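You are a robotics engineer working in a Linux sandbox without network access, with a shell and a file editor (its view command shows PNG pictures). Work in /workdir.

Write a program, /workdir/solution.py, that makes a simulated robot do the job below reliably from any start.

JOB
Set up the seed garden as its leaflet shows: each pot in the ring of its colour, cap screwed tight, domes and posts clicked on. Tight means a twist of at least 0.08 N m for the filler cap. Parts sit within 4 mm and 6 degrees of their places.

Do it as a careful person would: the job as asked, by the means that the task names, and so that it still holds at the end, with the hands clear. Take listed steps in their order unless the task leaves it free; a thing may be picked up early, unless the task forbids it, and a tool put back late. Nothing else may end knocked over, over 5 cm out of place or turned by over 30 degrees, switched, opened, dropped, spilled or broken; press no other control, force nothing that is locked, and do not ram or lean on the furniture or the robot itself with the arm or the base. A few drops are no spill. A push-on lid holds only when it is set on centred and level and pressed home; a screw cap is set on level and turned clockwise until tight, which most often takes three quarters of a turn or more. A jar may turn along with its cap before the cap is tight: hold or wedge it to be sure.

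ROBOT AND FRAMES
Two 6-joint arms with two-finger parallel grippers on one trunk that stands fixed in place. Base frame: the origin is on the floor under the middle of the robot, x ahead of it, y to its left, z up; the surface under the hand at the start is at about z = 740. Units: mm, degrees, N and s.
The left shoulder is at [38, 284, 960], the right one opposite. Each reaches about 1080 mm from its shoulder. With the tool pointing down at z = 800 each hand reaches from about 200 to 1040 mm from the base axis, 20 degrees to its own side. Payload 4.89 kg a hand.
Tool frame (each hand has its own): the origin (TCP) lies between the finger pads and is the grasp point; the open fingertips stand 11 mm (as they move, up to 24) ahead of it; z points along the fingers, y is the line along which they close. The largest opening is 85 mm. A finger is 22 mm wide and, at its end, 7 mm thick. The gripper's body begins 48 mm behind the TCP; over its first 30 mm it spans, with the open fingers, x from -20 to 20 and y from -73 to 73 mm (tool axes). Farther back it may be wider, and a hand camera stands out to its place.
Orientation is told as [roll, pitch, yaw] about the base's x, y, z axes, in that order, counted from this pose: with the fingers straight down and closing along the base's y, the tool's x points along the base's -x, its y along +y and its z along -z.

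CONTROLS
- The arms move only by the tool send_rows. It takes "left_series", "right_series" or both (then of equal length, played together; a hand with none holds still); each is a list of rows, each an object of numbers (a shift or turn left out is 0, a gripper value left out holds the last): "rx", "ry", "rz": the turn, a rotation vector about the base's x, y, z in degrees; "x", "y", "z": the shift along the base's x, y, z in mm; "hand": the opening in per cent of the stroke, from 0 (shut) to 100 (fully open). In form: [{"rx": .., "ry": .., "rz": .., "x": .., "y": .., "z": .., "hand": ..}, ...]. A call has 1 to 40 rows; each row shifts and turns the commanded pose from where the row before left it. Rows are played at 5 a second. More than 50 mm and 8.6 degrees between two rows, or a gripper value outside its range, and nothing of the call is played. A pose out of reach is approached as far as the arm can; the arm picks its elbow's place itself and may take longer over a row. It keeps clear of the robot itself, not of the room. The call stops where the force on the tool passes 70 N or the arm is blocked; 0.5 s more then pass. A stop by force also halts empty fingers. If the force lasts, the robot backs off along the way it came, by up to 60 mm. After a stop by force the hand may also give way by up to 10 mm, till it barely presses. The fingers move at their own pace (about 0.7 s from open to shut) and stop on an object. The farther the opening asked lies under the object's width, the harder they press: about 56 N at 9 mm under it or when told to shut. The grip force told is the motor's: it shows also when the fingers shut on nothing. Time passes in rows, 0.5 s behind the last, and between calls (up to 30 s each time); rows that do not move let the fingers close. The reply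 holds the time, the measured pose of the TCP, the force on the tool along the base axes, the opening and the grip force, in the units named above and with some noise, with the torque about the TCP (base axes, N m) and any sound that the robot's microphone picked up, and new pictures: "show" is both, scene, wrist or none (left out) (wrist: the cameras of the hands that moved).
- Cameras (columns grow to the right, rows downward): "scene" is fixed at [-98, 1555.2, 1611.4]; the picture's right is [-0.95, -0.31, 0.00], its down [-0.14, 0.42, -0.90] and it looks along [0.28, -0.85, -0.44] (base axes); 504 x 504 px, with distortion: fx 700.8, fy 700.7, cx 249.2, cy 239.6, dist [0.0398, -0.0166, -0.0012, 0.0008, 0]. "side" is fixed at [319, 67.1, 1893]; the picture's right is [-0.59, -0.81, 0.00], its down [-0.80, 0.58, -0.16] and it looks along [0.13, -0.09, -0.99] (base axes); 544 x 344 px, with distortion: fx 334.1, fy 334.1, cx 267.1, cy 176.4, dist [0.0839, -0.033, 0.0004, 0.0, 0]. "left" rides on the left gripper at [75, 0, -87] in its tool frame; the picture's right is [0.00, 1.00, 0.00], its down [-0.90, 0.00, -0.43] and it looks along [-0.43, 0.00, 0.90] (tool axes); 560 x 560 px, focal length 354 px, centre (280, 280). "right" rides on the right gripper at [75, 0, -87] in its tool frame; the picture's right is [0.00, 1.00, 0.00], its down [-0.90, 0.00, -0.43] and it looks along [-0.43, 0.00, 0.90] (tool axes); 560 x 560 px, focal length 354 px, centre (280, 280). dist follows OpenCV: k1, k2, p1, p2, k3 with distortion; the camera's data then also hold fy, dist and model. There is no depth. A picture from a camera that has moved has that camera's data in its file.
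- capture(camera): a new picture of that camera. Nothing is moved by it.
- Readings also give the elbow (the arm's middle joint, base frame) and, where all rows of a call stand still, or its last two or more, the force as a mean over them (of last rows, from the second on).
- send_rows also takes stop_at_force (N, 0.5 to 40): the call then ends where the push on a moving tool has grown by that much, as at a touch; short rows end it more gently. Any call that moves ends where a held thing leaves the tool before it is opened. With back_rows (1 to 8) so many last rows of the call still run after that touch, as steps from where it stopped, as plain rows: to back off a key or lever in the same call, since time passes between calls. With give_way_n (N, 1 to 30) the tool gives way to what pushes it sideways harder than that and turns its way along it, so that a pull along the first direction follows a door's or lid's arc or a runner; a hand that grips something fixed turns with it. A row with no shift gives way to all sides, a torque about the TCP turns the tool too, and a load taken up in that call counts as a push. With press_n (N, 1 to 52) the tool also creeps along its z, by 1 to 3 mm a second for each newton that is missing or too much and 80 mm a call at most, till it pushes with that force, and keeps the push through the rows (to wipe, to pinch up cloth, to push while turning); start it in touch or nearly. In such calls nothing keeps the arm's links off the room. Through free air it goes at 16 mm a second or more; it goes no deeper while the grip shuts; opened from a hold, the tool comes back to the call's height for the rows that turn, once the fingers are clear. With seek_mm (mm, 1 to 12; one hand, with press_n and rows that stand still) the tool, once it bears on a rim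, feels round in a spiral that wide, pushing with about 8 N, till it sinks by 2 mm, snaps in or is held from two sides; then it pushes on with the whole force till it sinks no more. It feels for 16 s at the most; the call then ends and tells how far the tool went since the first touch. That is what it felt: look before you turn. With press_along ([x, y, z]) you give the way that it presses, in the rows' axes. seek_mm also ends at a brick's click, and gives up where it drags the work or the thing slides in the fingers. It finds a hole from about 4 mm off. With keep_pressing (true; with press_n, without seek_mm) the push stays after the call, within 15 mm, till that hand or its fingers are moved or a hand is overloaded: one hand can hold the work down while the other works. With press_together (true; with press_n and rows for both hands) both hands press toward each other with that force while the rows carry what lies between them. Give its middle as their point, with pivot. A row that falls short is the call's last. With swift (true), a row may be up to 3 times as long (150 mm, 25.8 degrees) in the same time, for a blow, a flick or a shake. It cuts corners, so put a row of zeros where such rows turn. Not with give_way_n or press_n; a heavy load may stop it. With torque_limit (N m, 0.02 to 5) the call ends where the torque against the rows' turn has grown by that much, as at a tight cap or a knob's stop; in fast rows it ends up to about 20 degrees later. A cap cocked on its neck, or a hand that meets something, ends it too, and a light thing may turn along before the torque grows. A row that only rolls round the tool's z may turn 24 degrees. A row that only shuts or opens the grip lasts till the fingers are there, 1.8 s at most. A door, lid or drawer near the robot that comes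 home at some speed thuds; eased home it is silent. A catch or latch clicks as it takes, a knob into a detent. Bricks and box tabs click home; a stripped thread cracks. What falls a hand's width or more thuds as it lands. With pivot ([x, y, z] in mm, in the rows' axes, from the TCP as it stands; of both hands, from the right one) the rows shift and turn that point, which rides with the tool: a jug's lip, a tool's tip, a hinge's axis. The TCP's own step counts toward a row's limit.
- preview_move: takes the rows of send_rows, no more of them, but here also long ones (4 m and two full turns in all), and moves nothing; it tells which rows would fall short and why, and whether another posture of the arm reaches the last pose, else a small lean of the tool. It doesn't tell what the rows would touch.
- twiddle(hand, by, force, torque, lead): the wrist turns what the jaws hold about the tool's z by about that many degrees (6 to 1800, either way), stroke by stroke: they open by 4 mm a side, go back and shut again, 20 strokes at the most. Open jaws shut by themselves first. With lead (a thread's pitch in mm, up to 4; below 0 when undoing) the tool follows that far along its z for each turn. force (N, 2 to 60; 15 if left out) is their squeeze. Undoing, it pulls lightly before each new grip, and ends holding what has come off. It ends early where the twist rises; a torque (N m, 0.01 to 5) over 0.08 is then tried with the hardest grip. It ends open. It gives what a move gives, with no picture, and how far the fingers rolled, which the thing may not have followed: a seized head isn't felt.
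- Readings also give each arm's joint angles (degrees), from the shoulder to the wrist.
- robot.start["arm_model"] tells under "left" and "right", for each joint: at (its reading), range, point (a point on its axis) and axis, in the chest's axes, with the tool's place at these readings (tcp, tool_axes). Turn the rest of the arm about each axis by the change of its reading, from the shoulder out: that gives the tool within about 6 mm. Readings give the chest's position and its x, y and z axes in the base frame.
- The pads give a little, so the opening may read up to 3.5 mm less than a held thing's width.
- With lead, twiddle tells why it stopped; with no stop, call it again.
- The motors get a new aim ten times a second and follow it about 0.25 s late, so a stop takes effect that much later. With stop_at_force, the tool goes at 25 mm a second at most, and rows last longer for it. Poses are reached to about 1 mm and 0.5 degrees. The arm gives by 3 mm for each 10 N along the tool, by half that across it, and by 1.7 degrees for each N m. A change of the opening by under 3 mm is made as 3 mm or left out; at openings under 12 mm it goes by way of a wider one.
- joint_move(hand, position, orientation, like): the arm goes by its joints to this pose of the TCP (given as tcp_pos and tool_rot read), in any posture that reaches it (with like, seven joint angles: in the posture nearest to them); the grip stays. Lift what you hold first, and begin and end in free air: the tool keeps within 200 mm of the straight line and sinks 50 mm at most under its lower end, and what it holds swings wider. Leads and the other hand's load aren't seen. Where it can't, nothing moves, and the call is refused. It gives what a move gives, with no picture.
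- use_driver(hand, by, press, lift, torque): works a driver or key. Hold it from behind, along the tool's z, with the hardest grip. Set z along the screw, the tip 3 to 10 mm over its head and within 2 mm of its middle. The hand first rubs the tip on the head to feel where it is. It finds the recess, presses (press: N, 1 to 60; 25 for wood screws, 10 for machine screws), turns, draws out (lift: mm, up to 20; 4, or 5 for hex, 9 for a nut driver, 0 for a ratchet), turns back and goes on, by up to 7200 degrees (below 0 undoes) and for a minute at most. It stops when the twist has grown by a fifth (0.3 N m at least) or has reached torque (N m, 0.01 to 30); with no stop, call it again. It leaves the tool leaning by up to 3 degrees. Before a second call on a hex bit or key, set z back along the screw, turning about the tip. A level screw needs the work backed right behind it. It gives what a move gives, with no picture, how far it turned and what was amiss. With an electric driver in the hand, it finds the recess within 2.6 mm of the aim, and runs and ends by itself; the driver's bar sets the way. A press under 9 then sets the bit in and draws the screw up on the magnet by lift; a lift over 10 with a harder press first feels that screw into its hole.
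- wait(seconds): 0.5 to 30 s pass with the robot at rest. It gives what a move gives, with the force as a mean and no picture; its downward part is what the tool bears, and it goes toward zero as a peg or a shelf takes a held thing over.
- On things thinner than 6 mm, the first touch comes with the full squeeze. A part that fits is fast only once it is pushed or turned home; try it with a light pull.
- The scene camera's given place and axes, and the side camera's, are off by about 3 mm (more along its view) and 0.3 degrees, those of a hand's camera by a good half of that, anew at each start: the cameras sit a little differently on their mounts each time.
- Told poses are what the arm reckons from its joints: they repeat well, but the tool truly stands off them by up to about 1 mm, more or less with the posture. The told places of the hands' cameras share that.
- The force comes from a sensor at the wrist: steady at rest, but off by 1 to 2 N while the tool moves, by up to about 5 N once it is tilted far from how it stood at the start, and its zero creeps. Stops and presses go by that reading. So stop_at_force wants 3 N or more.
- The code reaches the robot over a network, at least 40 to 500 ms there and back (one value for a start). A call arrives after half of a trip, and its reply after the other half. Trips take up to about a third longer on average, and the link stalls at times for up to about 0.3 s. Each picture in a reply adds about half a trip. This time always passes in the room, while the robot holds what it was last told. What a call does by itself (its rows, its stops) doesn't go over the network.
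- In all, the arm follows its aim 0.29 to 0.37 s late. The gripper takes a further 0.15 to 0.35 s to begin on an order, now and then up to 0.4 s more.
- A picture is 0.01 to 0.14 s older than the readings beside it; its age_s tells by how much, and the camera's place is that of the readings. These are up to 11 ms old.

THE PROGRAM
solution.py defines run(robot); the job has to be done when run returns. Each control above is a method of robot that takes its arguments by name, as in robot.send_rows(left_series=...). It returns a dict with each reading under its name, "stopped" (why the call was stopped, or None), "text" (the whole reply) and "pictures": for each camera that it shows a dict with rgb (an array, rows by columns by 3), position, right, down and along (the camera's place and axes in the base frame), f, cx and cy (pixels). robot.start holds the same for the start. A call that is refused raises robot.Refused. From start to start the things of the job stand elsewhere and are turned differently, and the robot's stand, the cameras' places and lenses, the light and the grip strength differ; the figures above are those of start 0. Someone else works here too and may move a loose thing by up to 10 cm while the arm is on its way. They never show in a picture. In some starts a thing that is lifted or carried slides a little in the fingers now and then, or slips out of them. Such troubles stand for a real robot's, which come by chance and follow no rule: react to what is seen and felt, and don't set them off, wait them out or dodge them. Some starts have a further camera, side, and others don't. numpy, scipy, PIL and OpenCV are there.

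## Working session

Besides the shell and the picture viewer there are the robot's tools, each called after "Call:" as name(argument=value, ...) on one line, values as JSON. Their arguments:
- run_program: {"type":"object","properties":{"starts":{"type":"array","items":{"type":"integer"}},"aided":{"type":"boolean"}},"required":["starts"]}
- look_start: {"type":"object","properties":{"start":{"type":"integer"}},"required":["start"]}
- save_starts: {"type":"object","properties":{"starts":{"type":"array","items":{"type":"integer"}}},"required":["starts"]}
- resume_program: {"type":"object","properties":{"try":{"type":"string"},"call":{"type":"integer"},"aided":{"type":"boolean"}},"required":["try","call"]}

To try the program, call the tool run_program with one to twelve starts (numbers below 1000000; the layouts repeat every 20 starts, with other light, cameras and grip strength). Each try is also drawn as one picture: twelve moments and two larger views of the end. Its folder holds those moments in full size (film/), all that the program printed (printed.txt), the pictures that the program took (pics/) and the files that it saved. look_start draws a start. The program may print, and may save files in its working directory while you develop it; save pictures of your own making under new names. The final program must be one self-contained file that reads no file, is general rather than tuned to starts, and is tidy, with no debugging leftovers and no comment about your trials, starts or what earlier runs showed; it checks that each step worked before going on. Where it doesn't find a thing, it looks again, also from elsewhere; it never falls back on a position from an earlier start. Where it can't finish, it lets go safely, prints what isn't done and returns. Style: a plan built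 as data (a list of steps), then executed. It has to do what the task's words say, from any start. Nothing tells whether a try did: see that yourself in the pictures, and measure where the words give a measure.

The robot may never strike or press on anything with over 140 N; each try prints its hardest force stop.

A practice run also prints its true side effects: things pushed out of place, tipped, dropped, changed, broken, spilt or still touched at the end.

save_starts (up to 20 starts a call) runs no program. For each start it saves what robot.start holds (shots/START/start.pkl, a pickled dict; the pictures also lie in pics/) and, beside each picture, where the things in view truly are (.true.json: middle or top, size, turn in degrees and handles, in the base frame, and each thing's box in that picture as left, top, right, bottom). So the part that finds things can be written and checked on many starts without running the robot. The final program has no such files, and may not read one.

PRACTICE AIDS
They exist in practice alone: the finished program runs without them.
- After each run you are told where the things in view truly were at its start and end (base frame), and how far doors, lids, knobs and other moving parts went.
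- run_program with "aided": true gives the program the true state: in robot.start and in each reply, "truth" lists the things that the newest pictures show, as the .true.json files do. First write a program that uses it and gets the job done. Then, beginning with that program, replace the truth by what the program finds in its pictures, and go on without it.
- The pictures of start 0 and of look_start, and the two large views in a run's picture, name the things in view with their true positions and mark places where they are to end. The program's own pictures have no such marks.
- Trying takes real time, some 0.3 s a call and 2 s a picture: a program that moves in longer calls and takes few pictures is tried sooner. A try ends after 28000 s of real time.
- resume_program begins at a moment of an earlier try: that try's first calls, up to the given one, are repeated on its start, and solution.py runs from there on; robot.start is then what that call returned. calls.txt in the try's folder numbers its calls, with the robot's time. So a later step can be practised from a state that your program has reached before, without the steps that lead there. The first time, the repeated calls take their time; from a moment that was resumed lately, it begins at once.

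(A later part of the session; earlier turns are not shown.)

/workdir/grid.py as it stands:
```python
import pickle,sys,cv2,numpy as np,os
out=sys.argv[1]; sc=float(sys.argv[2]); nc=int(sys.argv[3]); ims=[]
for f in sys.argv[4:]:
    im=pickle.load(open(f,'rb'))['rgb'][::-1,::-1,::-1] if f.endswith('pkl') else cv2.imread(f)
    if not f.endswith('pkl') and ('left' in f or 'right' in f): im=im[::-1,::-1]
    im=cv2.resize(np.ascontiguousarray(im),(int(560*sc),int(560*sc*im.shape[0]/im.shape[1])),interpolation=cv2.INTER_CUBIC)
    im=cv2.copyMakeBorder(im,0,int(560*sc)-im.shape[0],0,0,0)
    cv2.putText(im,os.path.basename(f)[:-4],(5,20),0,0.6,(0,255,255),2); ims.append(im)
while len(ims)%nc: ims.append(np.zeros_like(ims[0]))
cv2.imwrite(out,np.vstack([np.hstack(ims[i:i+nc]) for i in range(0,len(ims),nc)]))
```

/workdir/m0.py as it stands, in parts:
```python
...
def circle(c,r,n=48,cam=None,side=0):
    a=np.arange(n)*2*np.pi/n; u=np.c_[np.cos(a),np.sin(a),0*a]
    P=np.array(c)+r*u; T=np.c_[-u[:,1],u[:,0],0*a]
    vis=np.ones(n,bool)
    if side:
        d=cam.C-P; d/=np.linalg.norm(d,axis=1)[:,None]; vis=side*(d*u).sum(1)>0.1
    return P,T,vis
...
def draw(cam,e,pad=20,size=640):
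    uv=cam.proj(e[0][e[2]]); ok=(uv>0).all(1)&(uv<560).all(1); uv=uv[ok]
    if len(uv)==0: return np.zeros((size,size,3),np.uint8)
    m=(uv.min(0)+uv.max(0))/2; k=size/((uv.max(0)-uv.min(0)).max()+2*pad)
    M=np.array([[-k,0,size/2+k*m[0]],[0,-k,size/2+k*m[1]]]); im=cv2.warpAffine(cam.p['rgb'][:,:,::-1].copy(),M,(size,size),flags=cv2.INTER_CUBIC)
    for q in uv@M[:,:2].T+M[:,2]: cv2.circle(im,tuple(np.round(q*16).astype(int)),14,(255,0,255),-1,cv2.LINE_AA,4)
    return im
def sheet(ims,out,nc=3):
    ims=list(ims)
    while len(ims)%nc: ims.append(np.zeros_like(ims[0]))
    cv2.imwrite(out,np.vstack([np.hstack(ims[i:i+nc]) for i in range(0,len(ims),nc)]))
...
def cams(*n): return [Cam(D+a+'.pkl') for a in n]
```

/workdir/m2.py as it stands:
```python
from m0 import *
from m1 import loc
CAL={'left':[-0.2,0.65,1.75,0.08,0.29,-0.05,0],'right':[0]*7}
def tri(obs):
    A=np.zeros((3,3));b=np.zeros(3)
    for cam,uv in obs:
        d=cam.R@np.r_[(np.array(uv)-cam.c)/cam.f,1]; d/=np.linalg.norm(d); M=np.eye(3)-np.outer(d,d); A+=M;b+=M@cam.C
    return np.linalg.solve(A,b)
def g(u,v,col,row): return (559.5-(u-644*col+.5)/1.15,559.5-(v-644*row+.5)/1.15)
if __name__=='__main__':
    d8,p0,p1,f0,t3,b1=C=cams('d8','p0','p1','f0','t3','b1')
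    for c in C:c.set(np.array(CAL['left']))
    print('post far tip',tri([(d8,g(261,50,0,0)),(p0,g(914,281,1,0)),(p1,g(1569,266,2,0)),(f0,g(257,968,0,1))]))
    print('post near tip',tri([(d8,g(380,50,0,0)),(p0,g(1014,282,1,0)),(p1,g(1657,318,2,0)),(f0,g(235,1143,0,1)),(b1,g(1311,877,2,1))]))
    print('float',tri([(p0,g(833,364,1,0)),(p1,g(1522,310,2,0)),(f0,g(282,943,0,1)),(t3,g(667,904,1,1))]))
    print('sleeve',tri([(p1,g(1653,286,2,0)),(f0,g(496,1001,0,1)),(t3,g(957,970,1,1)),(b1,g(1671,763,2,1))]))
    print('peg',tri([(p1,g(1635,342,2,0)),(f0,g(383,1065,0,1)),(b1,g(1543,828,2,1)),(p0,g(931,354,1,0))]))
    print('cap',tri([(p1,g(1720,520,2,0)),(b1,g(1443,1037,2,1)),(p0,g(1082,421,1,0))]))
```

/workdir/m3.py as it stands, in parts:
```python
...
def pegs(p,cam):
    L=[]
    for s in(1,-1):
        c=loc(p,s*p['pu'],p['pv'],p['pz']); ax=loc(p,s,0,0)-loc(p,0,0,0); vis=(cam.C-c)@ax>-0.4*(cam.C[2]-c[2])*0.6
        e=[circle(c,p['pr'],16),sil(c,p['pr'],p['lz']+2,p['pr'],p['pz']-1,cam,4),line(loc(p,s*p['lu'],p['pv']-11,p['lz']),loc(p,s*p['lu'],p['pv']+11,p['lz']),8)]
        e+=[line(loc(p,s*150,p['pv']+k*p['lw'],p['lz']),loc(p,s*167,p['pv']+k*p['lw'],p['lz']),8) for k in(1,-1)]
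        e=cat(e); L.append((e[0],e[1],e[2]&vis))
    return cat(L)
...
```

View /workdir/v/a.png

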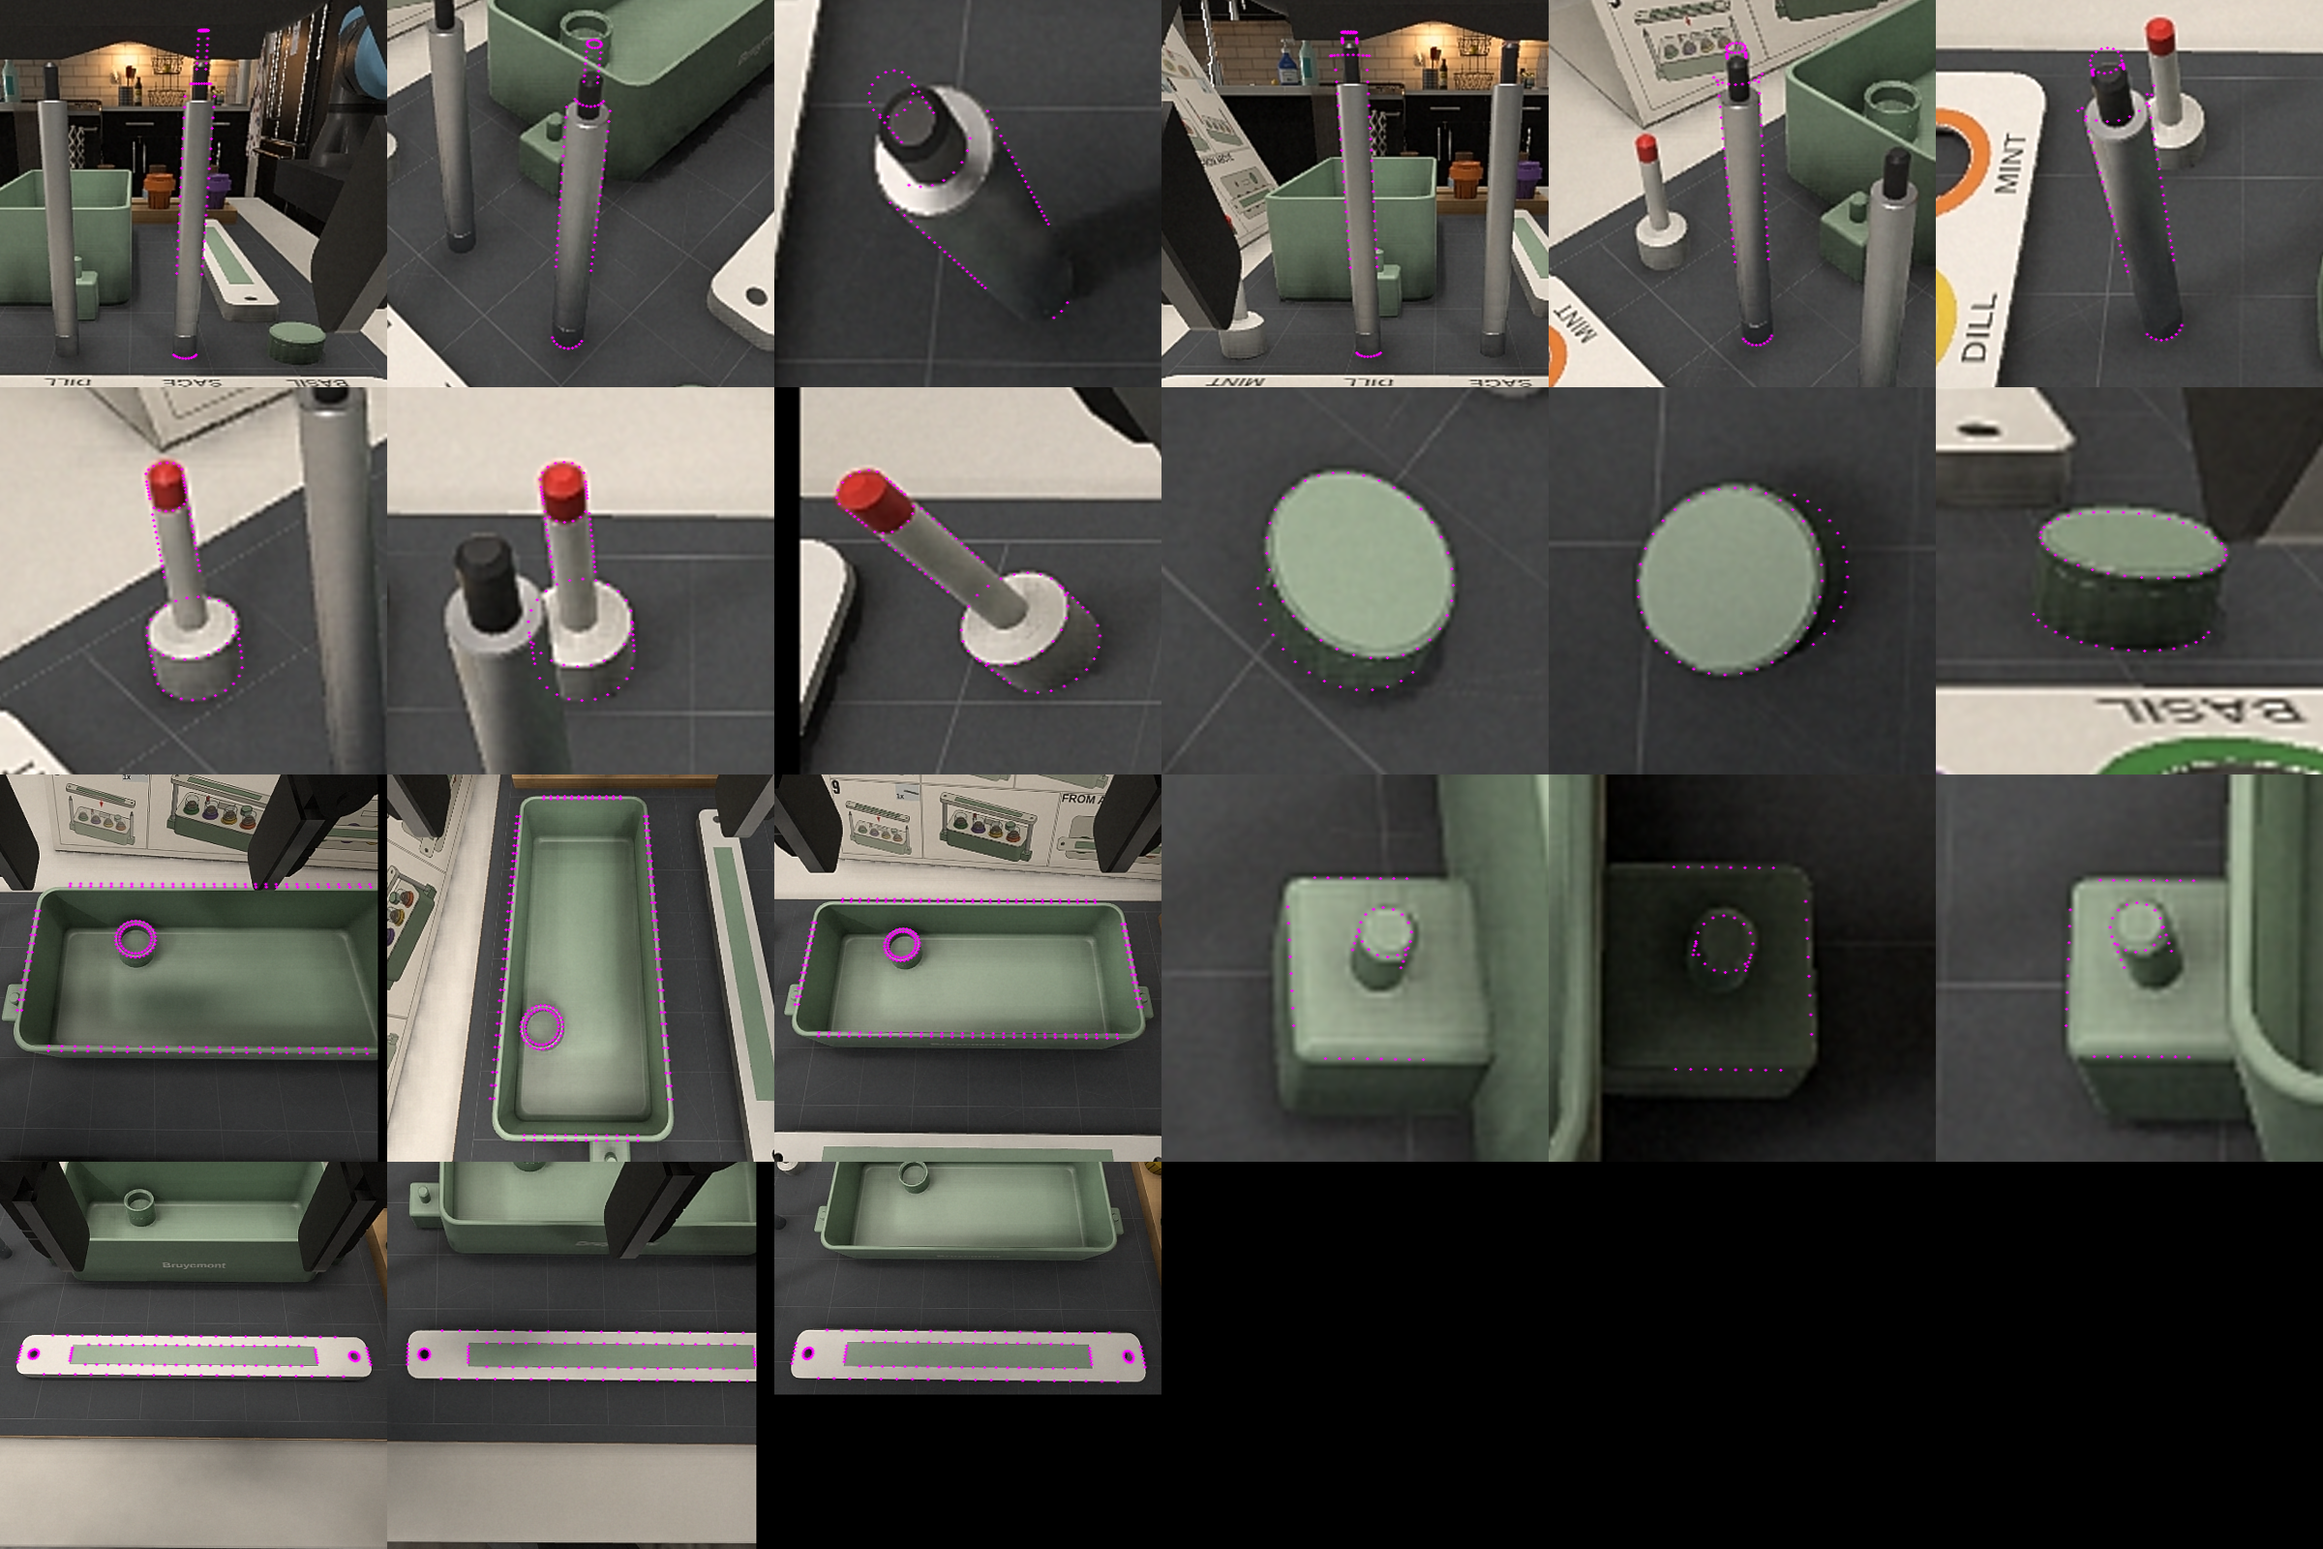

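```bash
cd /workdir; cat > m4.py <<'E'
from m3 import *
def pot1(c,p,cam,z0):
    return cat([circle([*c,z0],p['ri'],32),circle([*c,z0],p['ro'],32,cam,1),circle([*c,z0-p['h1']],p['rf'],32,cam,1),circle([*c,z0-p['h1']],p['ro'],32,cam,1),circle([*c,z0-p['h2']],p['rf'],32,cam,1)])
def row(p,k,v): return loc(p,k*76,v,0)[:2]
def pots(p,cam): return cat([pot1(np.array([p[f'x{k}'],p[f'y{k}']]),p,cam,p['z']) for k in range(4)])
def sponges(p,cam):
    L=[]
    for k in range(4):
        c=np.array([p[f'x{k}'],p[f'y{k}']]); L+=[circle([*c,p['z']],p['r'],24),circle([*c,p['z']],p['rd'],12),sil(c,p['rb'],775,p['r'],p['z']-2,cam,10)]
    return cat(L)
def domes(p,cam):
    L=[]
    for k in range(4):
        c=np.array([p[f'x{k}'],p[f'y{k}']]); L+=[circle([*c,p['z']],p['r'],32,cam,-1),circle([*c,p['z0']],p['rb'],32,cam,1),sil(c,p['rb'],753,p['rs'],778,cam,6)]
    return cat(L)
def rowp(y): return {**{f'x{k}':349+76*k for k in range(4)},**{f'y{k}':y-0.4*k for k in range(4)}}
ims=[]
def do(model,names,par,n=3,**k):
    global CAL
    C=cams(*names); p,CAL=fit(C,model,par,cal=CAL,show=False,**k); print(model.__name__,{k:round(float(v),2) for k,v in p.items()},np.round(CAL['right'],2)); ims.extend(draw(cam,model(p,cam),size=500,pad=8) for cam in C[:n]); return p
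do(post,['d8','p1','f0','p0','p2','b1'],dict(x=429.4,y=320.2,zt=905.5,rt=3.8,zs=891,rs=7.5,r=7.5,zb=751),halves=(3,2,2))
do(post,['d8','p1','f0','p0','p2'],dict(x=504.4,y=319.8,zt=905.5,rt=3.8,zs=891,rs=7.5,r=7.5,zb=751),halves=(3,2,2),n=0)
p=do(tank,['t0','t2','f1','t3','t4'],dict(x=523.6,y=91.6,yaw=-90.34,z=825.1,W=60,L=140,Wi=57,Li=137,su=-66,sv=34,sz=784,sri=14,sro=17),halves=(1.5,1.5),n=1)
N=['r3','r5','r7','r0','r1','r2','r4','r9','r6']
p=do(pots,N,dict(**rowp(-143),z=810,ri=14,ro=17.5,rf=21,h1=8,h2=16),halves=(4,3,2),calfree=[('right',i) for i in range(6)],n=0)
p=do(pots,N,p,halves=(3,2,2),calfree=[('right',i) for i in range(6)],n=0)
c=cams('r7')[0]; c.set(CAL['right']); ims.append(draw(c,pot1(np.array([p['x1'],p['y1']]),p,c,p['z']),size=500,pad=25))
c=cams('r6')[0]; c.set(CAL['right']); ims.append(draw(c,pot1(np.array([p['x0'],p['y0']]),p,c,p['z']),size=500,pad=25))
do(sponges,N[::-1],dict(**rowp(-213),z=816,r=12.5,rd=2.5,rb=9),halves=(3,2,2),n=1)
do(domes,N[::-1],dict(**rowp(-283),z=780,z0=750,r=20,rb=20.5,rs=20.5),halves=(3,2,2),n=1)
sheet(ims,'v/a.png',4)
E
python3 m4.py
```

```text
post {'x': 429.37, 'y': 320.16, 'zt': 905.21, 'rt': 3.86, 'zs': 890.85, 'rs': 6.99, 'r': 7.43, 'zb': 750.88} [0. 0. 0. 0. 0. 0. 0.]
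post {'x': 504.44, 'y': 319.73, 'zt': 905.08, 'rt': 3.8, 'zs': 890.83, 'rs': 7.18, 'r': 7.43, 'zb': 750.95} [0. 0. 0. 0. 0. 0. 0.]
tank {'x': 523.47, 'y': 91.82, 'yaw': -90.32, 'z': 825.19, 'W': 59.64, 'L': 139.45, 'Wi': 56.63, 'Li': 136.52, 'su': -65.78, 'sv': 34.28, 'sz': 783.88, 'sri': 13.89, 'sro': 17.27} [0. 0. 0. 0. 0. 0. 0.]
pots {'x0': 349.37, 'x1': 425.26, 'x2': 501.13, 'x3': 576.94, 'y0': -142.59, 'y1': -142.91, 'y2': -143.23, 'y3': -143.7, 'z': 808.81, 'ri': 13.35, 'ro': 16.98, 'rf': 20.97, 'h1': 5.36, 'h2': 16.55} [ 2.29  1.66 -0.36 -0.01 -0.17  0.04  0.  ]
pots {'x0': 349.37, 'x1': 425.25, 'x2': 501.12, 'x3': 576.94, 'y0': -142.59, 'y1': -142.93, 'y2': -143.25, 'y3': -143.71, 'z': 808.77, 'ri': 13.35, 'ro': 16.98, 'rf': 20.94, 'h1': 5.4, 'h2': 16.67} [ 2.32  1.58 -0.36 -0.02 -0.17  0.04  0.  ]
sponges {'x0': 349.11, 'x1': 424.91, 'x2': 500.7, 'x3': 576.75, 'y0': -212.46, 'y1': -212.82, 'y2': -213.27, 'y3': -213.65, 'z': 815.14, 'r': 12.38, 'rd': 2.76, 'rb': 10.48} [ 2.32  1.58 -0.36 -0.02 -0.17  0.04  0.  ]
domes {'x0': 348.73, 'x1': 424.67, 'x2': 500.63, 'x3': 576.43, 'y0': -282.51, 'y1': -282.86, 'y2': -283.24, 'y3': -283.61, 'z': 776.15, 'z0': 750.58, 'r': 19.89, 'rb': 20.7, 'rs': 20.52} [ 2.32  1.58 -0.36 -0.02 -0.17  0.04  0.  ]
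```

View /workdir/v/a.png

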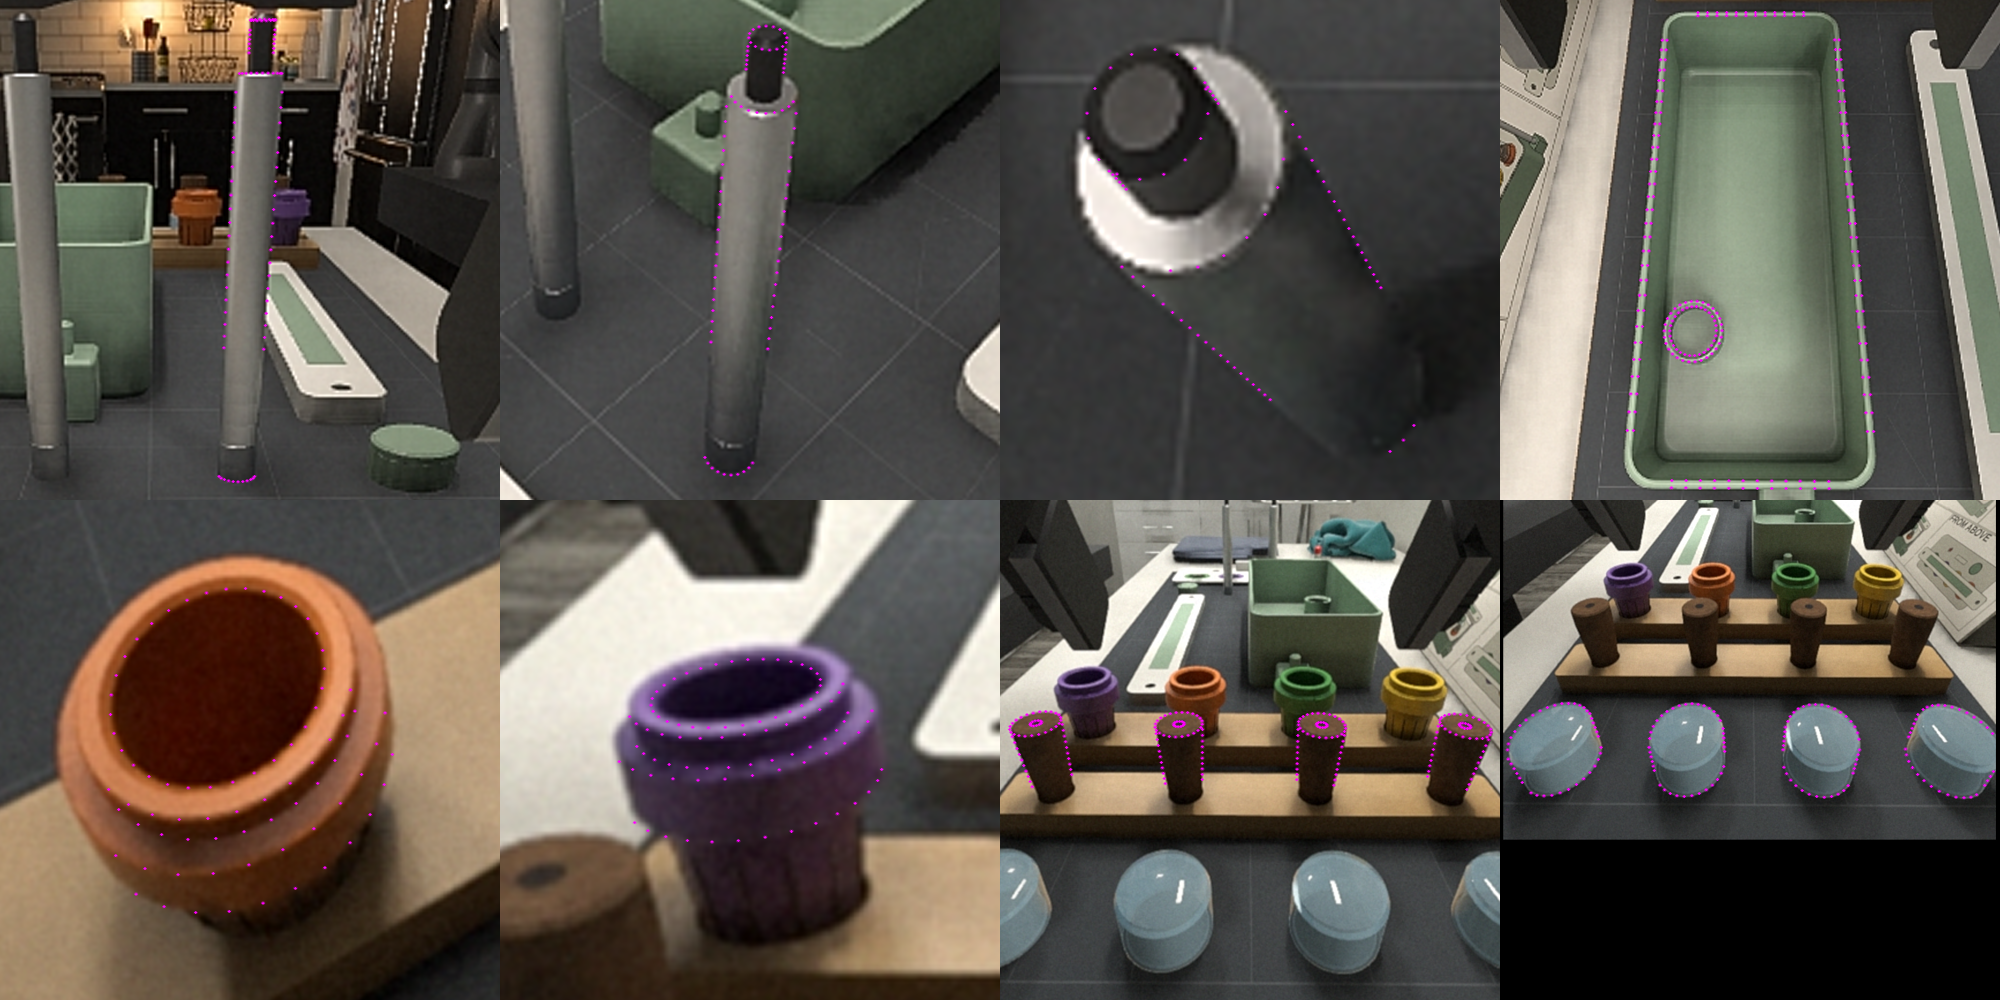

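```bash
cd /workdir
cat > solution.py <<'E'
import numpy as np, cv2, pickle
from scipy.spatial.transform import Rotation as Rot
R0=np.diag([-1.,1,-1])
def Rm(r,p,y): return Rot.from_euler('xyz',[r,p,y],degrees=True).as_matrix()
class B:
    def __init__(s,robot): s.r=robot; s.st=robot.start; s.n=0
    def go(s,h,pos,R,hand=None,still=2,step=45,**k):
        if len(np.shape(R))==1: R=Rm(*R)
        p=np.array(s.st[h+'_tcp_pos']); Rc=Rm(*s.st[h+'_tool_rot'])
        d=np.array(pos)-p; w=Rot.from_matrix(R@Rc.T).as_rotvec(degrees=True)
        n=int(max(np.linalg.norm(d)/step,np.linalg.norm(w)/8))+1
        row=dict(zip(['x','y','z','rx','ry','rz'],map(float,list(d/n)+list(w/n))))
        if hand is not None: row['hand']=hand
        s.st=s.r.send_rows(**{h+'_series':[row]*n+[{'x':0}]*still},**k)
        print(h,np.round(pos,1),np.round(np.array(s.st[h+'_tcp_pos'])-pos,1),np.round(Rot.from_matrix(Rm(*s.st[h+'_tool_rot'])@R.T).as_rotvec(degrees=True),1),s.st['stopped'],s.st['time_s'],s.st[h+'_grip_width'],s.st[h+'_force'])
    def rel(s,h,rows,**k):
        s.st=s.r.send_rows(**{h+'_series':rows},**k); print('  rel',rows[0],len(rows),s.st[h+'_tcp_pos'],s.st[h+'_tool_rot'],s.st[h+'_grip_width'],s.st[h+'_force'],s.st['stopped'])
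    def pic(s,h,name):
        r=s.r.capture(camera=h); p=r['pictures'][h]
        p['tcp']=s.st[h+'_tcp_pos']; p['rot']=s.st[h+'_tool_rot']; p['hand']=h; p['w']=s.st[h+'_grip_width']
        pickle.dump(p,open(f'{name}.pkl','wb'))
def run(robot):
    b=B(robot); L='left'; R='right'
    for P,A in(([500,200,1050],[0,0,-90]),([560,120,1000],[0,0,-90]),([450,300,1020],[0,0,0])):
        for i in range(4): b.go(L,P,A)
        for i in range(4): b.rel(L,[{'z':-2}]*5+[{'z':0}]*2)
        b.rel(L,[{'z':-2}]*5,stop_at_force=5)
        b.rel(L,[{'x':0.3}]+[{'z':0}]*2);b.rel(L,[{'x':0.3}]+[{'z':0}]*2);b.rel(L,[{'x':-0.3}]+[{'z':0}]*2);b.rel(L,[{'x':-0.3}]+[{'z':0}]*2)
    b.go(L,[560,650,1020],[0,0,0]); b.go(L,[600,620,830],[0,0,0])
    for o in(100,75,60,48,30,18,10,0):
        b.rel(L,[{'hand':o},{'z':0}]); b.pic(L,f'g{o}')
    b.rel(L,[{'z':30}]*6+[{'hand':100}])
    b.go(L,[520,150,1050],[0,0,0]); b.go(R,[520,-110,1000],[-65,0,0] if 0 else Rm(0,0,90)@Rm(0,-60,0)); b.pic(R,'s0')
    b.go(L,[520,150,1050],[0,0,-90],hand=50); b.pic(R,'s1')
    b.go(L,[520,150,1050],[0,0,-90],hand=10); b.pic(R,'s2')
    print(b.st['text'])
E
```

```text
(no output)
```

Call:
run_program(starts=[0])

```text
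start 0: the program ran to its end; ended at 105 s after 65 calls; force stops 0; side effects: none; picture: runs/004_start0/film.png
truly, at the start (base frame, mm): garden tank middle [525.0, 91.0, 787.0], turned -90.0 degrees; level float middle [581.0, 319.0, 790.0], turned -90.0 degrees; grow deck middle [466.0, 436.0, 765.0], turned 0.0 degrees; green net pot middle [501.0, -144.0, 780.0], turned -90.0 degrees; seed sponge middle [349.0, -213.0, 783.0], turned -90.0 degrees; purple net pot middle [349.0, -143.0, 780.0], turned -90.0 degrees; seed sponge middle [425.0, -213.0, 783.0], turned -90.0 degrees; yellow net pot middle [577.0, -144.0, 780.0], turned -90.0 degrees; seed sponge middle [501.0, -214.0, 783.0], turned -90.0 degrees; orange net pot middle [425.0, -143.0, 780.0], turned -90.0 degrees; seed sponge middle [577.0, -214.0, 783.0], turned -90.0 degrees; lamp bar middle [375.0, 92.0, 757.0], turned -90.0 degrees; filler cap middle [361.0, 320.0, 758.0], turned -90.0 degrees; sprouting dome middle [349.0, -283.0, 765.0], turned -90.0 degrees; sprouting dome middle [425.0, -283.0, 765.0], turned -90.0 degrees; sprouting dome middle [501.0, -284.0, 765.0], turned -90.0 degrees
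truly, at the end (base frame, mm): garden tank middle [525.0, 91.0, 787.0], turned -90.0 degrees; level float middle [581.0, 319.0, 790.0], turned -90.0 degrees; grow deck middle [466.0, 436.0, 765.0], turned 0.0 degrees; green net pot middle [501.0, -144.0, 780.0], turned -90.0 degrees; seed sponge middle [349.0, -213.0, 783.0], turned -90.0 degrees; purple net pot middle [349.0, -143.0, 780.0], turned -90.0 degrees; seed sponge middle [425.0, -213.0, 783.0], turned -90.0 degrees; yellow net pot middle [577.0, -144.0, 780.0], turned -90.0 degrees; seed sponge middle [501.0, -214.0, 783.0], turned -90.0 degrees; orange net pot middle [425.0, -143.0, 780.0], turned -90.0 degrees; seed sponge middle [577.0, -214.0, 783.0], turned -90.0 degrees; lamp bar middle [375.0, 92.0, 757.0], turned -90.0 degrees; filler cap middle [361.0, 320.0, 758.0], turned -90.0 degrees; sprouting dome middle [349.0, -283.0, 765.0], turned -90.0 degrees; sprouting dome middle [425.0, -283.0, 765.0], turned -90.0 degrees; sprouting dome middle [501.0, -284.0, 765.0], turned -90.0 degrees
3 [0.1, -0.2, -0.2] None
  rel {'x': 0.3} 3 [449.9, 299.9, 970.9] [0.2, 0.0, 0.1] 85.3 [-0.1, -0.2, -0.2] None
  rel {'x': 0.3} 3 [449.9, 299.9, 970.9] [0.2, 0.0, 0.1] 85.3 [0.1, -0.2, -0.1] None
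  rel {'x': -0.3} 3 [449.9, 299.9, 970.9] [0.2, 0.0, 0.1] 85.3 [0.0, -0.3, -0.2] None
  rel {'x': -0.3} 3 [449.9, 299.9, 970.9] [0.2, 0.0, 0.1] 85.3 [0.2, 0.0, -0.1] None
left [ 560  650 1020] [-0.9  0.3 -0.2] [-0.1  0.1  0.1] None 72.4 85.3 [-0.1, -0.5, -0.2]
left [600 620 830] [ 0.5 -0.1 -0.7] [-0.1  0.1  0.1] None 74.6 85.3 [0.0, -0.3, -0.6]
  rel {'hand': 100} 2 [600.4, 620.0, 829.5] [-0.1, 0.1, 0.1] 85.3 [0.1, -0.5, -0.6] None
  rel {'hand': 75} 2 [600.3, 619.9, 829.4] [0.0, -0.4, 0.1] 64.5 [0.2, -0.1, -0.2] None
  rel {'hand': 60} 2 [600.3, 619.9, 829.5] [0.0, -0.4, 0.1] 51.2 [0.1, -0.1, -0.2] None
  rel {'hand': 48} 2 [600.3, 619.9, 829.5] [0.0, -0.4, 0.1] 41.2 [0.1, -0.1, -0.2] None
  rel {'hand': 30} 2 [600.3, 619.9, 829.5] [0.0, -0.4, 0.1] 25.2 [0.0, -0.1, -0.2] None
  rel {'hand': 18} 2 [600.3, 619.9, 829.4] [0.0, -0.4, 0.1] 15.1 [-0.1, 0.0, -0.1] None
  rel {'hand': 10} 2 [600.3, 619.9, 829.4] [0.0, -0.4, 0.1] 8.8 [0.2, -0.1, -0.3] None
  rel {'hand': 0} 2 [600.3, 619.9, 829.5] [0.0, -0.4, 0.1] 0.0 [0.2, 0.0, -0.2] None
  rel {'z': 30} 7 [600.4, 619.3, 1009.8] [0.1, -0.1, 0.1] 85.3 [0.0, -0.1, -0.2] None
left [ 520  150 1050] [0.3 0.1 0.4] [-0.1 -0.1 -0.3] None 95.3 85.3 [0.2, 0.0, -0.2]
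right [ 520 -110 1000] [-0.1  0.1 -0.8] [-0.1  0.2 -0.2] None 99.3 85.3 [0.1, -1.0, -0.2]
left [ 520  150 1050] [0.2 0.6 0.4] [-0.1  0.2  0.4] None 103.2 42.8 [0.5, 0.1, -0.2]
left [ 520  150 1050] [ 0.5 -0.7 -0.3] [-0.  -0.3 -0.2] None 104.9 9.7 [0.3, -0.2, -0.1]
time_s: 104.9
left_tcp_pos: [520.5, 149.3, 1049.7]
left_tool_rot: [0.3, 0.0, -90.2]
left_force: [0.3, -0.2, -0.1]
left_mean force: [0.22, -0.2, -0.16]
left_wrist_torque: [0.03, 0.05, -0.01]
left_grip_width: 9.7
left_grasp_force: 0.0
left_joint angles: [16.0, 4.7, 0.0, 98.9, 103.9, 90.1, -74.3]
left_elbow: [91.8, 404.0, 1384.0]
right_tcp_pos: [519.9, -109.9, 999.2]
right_tool_rot: [0.4, -59.9, 89.5]
right_force: [0.2, -0.7, -0.6]
right_mean force: [0.0, -0.87, -0.27]
right_wrist_torque: [0.15, -0.01, 0.0]
right_grip_width: 85.3
right_grasp_force: 0.1
right_joint angles: [-4.2, 6.7, 0.0, 122.8, 122.3, 30.4, -98.0]
right_elbow: [109.9, -417.1, 1382.1]
left joints allow a turn about the tool's z of: [100.0, -250.0]
chest position: [-0.1, 0.0, 960.1]
chest axes: [[1.0, 0.0, 0.0], [0.0, 1.0, 0.0], [0.0, 0.0, 1.0]]
```

```bash
cd /workdir; d=runs/004_start0; head -40 $d/printed.txt | cut -c1-130; python3 grid.py v/a.png 0.85 4 $d/{g100,g60,g48,g18,g0,s0,s1,s2}.pkl
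```

```text
left [ 500  200 1050] [ 0.4 -0.7 -0.4] [-0.2  0.  -0.1] None 3.5 85.3 [0.1, -0.1, -0.4]
left [ 500  200 1050] [ 0.2  0.3 -0.5] [ 0.3  0.1 -0.1] None 4.9 85.3 [0.0, -0.4, -0.2]
left [ 500  200 1050] [-0.5  0.   0.7] [-0.2 -0.   0.4] None 6.2 85.3 [-0.1, 0.3, -0.1]
left [ 500  200 1050] [ 0.3  0.4 -0.3] [-0.2  0.  -0.1] None 7.6 85.3 [-0.1, 0.2, -0.1]
  rel {'z': -2} 7 [499.9, 200.3, 1039.9] [0.0, -0.2, -90.1] 85.3 [0.1, -0.1, 0.1] None
  rel {'z': -2} 7 [499.8, 200.2, 1029.7] [0.0, -0.2, -90.1] 85.3 [0.3, -0.1, 0.0] None
  rel {'z': -2} 7 [500.1, 200.3, 1019.6] [0.0, -0.2, -90.1] 85.3 [0.0, -0.1, -0.1] None
  rel {'z': -2} 7 [500.1, 200.2, 1009.9] [0.0, -0.2, -90.1] 85.3 [0.3, -0.4, 0.3] None
  rel {'z': -2} 5 [500.4, 200.3, 999.3] [0.0, -0.2, -90.1] 85.3 [0.0, -0.2, 0.4] None
  rel {'x': 0.3} 3 [500.4, 200.3, 999.4] [0.0, -0.2, -90.1] 85.3 [-0.2, -0.3, 0.2] None
  rel {'x': 0.3} 3 [500.4, 200.3, 999.4] [0.0, -0.2, -90.1] 85.3 [-0.2, -0.1, 0.3] None
  rel {'x': -0.3} 3 [500.4, 200.3, 999.3] [0.0, -0.2, -90.1] 85.3 [0.1, -0.3, 0.1] None
  rel {'x': -0.3} 3 [500.4, 200.3, 999.3] [0.0, -0.2, -90.1] 85.3 [0.0, -0.1, 0.2] None
left [ 560  120 1000] [-0.3 -0.6 -0.2] [ 0.3 -0.3 -0. ] None 25.4 85.3 [-0.2, -0.4, 0.2]
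left [ 560  120 1000] [0.3 0.6 0.2] [0.1 0.1 0. ] None 26.8 85.3 [0.1, 0.4, -0.1]
left [ 560  120 1000] [ 0.4 -0.5  0.2] [ 0.1  0.1 -0.1] None 28.1 85.3 [0.0, 0.3, 0.1]
left [ 560  120 1000] [-0.9  0.4  0.2] [-0.4 -0.  -0. ] None 29.5 85.3 [0.4, 0.3, -0.1]
  rel {'z': -2} 7 [559.1, 120.4, 990.1] [0.0, -0.4, -90.0] 85.3 [0.2, -0.5, -0.2] None
  rel {'z': -2} 7 [558.8, 120.5, 980.1] [0.0, -0.4, -90.0] 85.3 [0.2, -0.2, 0.0] None
  rel {'z': -2} 7 [558.8, 120.4, 970.5] [0.0, -0.4, -90.0] 85.3 [-0.1, -0.2, -0.1] None
  rel {'z': -2} 7 [559.1, 120.3, 960.3] [0.0, -0.4, -90.0] 85.3 [0.4, 0.0, 0.1] None
  rel {'z': -2} 5 [559.3, 120.1, 949.7] [0.0, -0.4, -90.0] 85.3 [0.5, -0.4, 0.2] None
  rel {'x': 0.3} 3 [559.3, 120.2, 949.9] [0.0, -0.4, -90.0] 85.3 [0.2, -0.3, 0.0] None
  rel {'x': 0.3} 3 [560.3, 120.5, 949.8] [0.0, -0.4, -90.0] 85.3 [0.0, -0.5, 0.3] None
  rel {'x': -0.3} 3 [560.2, 120.5, 949.9] [0.0, -0.4, -90.0] 85.3 [0.0, -0.2, 0.3] None
  rel {'x': -0.3} 3 [559.3, 120.2, 949.9] [0.0, -0.4, -90.0] 85.3 [0.2, -0.4, -0.1] None
left [ 450  300 1020] [ 0.2  0.3 -0.6] [-0.   0.5  0.2] None 49.2 85.3 [0.3, -0.8, -0.5]
left [ 450  300 1020] [ 0.2  0.2 -0.6] [ 0.2 -0.  -0.4] None 50.6 85.3 [0.1, -0.7, -0.3]
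left [ 450  300 1020] [ 0.3 -0.6  0.5] [-0.3 -0.2  0.1] None 52.0 85.3 [0.2, -0.3, -0.1]
left [ 450  300 1020] [0.2 0.  0.7] [0.2 0.  0.1] None 53.4 85.3 [0.4, -0.4, -0.5]
  rel {'z': -2} 7 [449.6, 300.0, 1010.4] [0.2, 0.0, 0.1] 85.3 [0.1, -0.3, -0.2] None
  rel {'z': -2} 7 [449.9, 299.9, 1000.5] [0.2, 0.0, 0.1] 85.3 [0.2, 0.0, -0.1] None
  rel {'z': -2} 7 [449.6, 300.0, 990.5] [0.2, 0.0, 0.1] 85.3 [0.1, 0.3, -0.1] None
  rel {'z': -2} 7 [449.9, 300.1, 980.9] [0.2, 0.0, 0.1] 85.3 [0.7, -0.2, 0.0] None
  rel {'z': -2} 5 [449.9, 299.9, 970.8] [0.2, 0.0, 0.1] 85.3 [0.1, -0.2, -0.2] None
  rel {'x': 0.3} 3 [449.9, 299.9, 970.9] [0.2, 0.0, 0.1] 85.3 [-0.1, -0.2, -0.2] None
  rel {'x': 0.3} 3 [449.9, 299.9, 970.9] [0.2, 0.0, 0.1] 85.3 [0.1, -0.2, -0.1] None
  rel {'x': -0.3} 3 [449.9, 299.9, 970.9] [0.2, 0.0, 0.1] 85.3 [0.0, -0.3, -0.2] None
  rel {'x': -0.3} 3 [449.9, 299.9, 970.9] [0.2, 0.0, 0.1] 85.3 [0.2, 0.0, -0.1] None
left [ 560  650 1020] [-0.9  0.3 -0.2] [-0.1  0.1  0.1] None 72.4 85.3 [-0.1, -0.5, -0.2]
```

View /workdir/v/a.png

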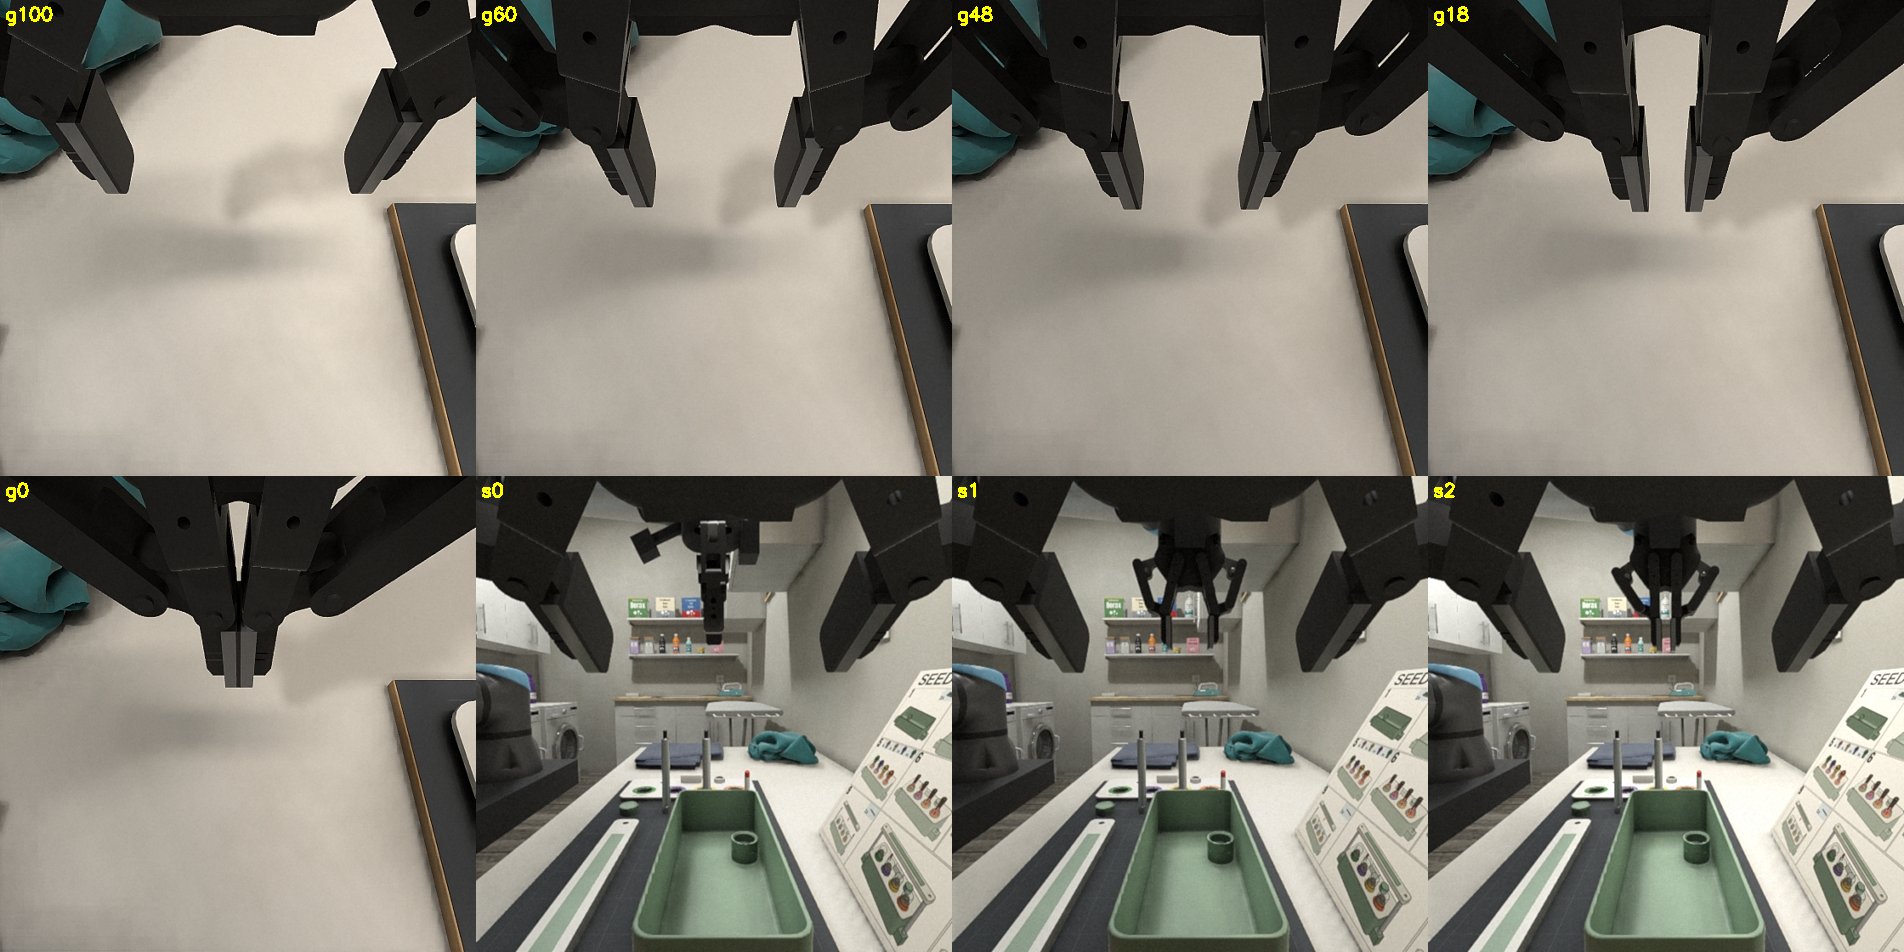

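```bash
cd /workdir; python3 - <<'E'
s=open('solution.py').read()
s=s[:s.index('def run(robot)')]+'''def run(robot):
    b=B(robot); L='left'
    b.go(L,[560,120,1000],[0,0,-90])
    for k,d,n in(('x',0.15,16),('y',0.15,16),('z',0.15,12),('rx',0.08,14),('rz',0.08,12)):
        for i in range(n):
            st=robot.send_rows(left_series=[{k:d},{'x':0}])
            print(k,i,st['left_tcp_pos'],st['left_tool_rot'],st['left_joint angles'])
'''
open('solution.py','w').write(s)
E
```

```text
(no output)
```

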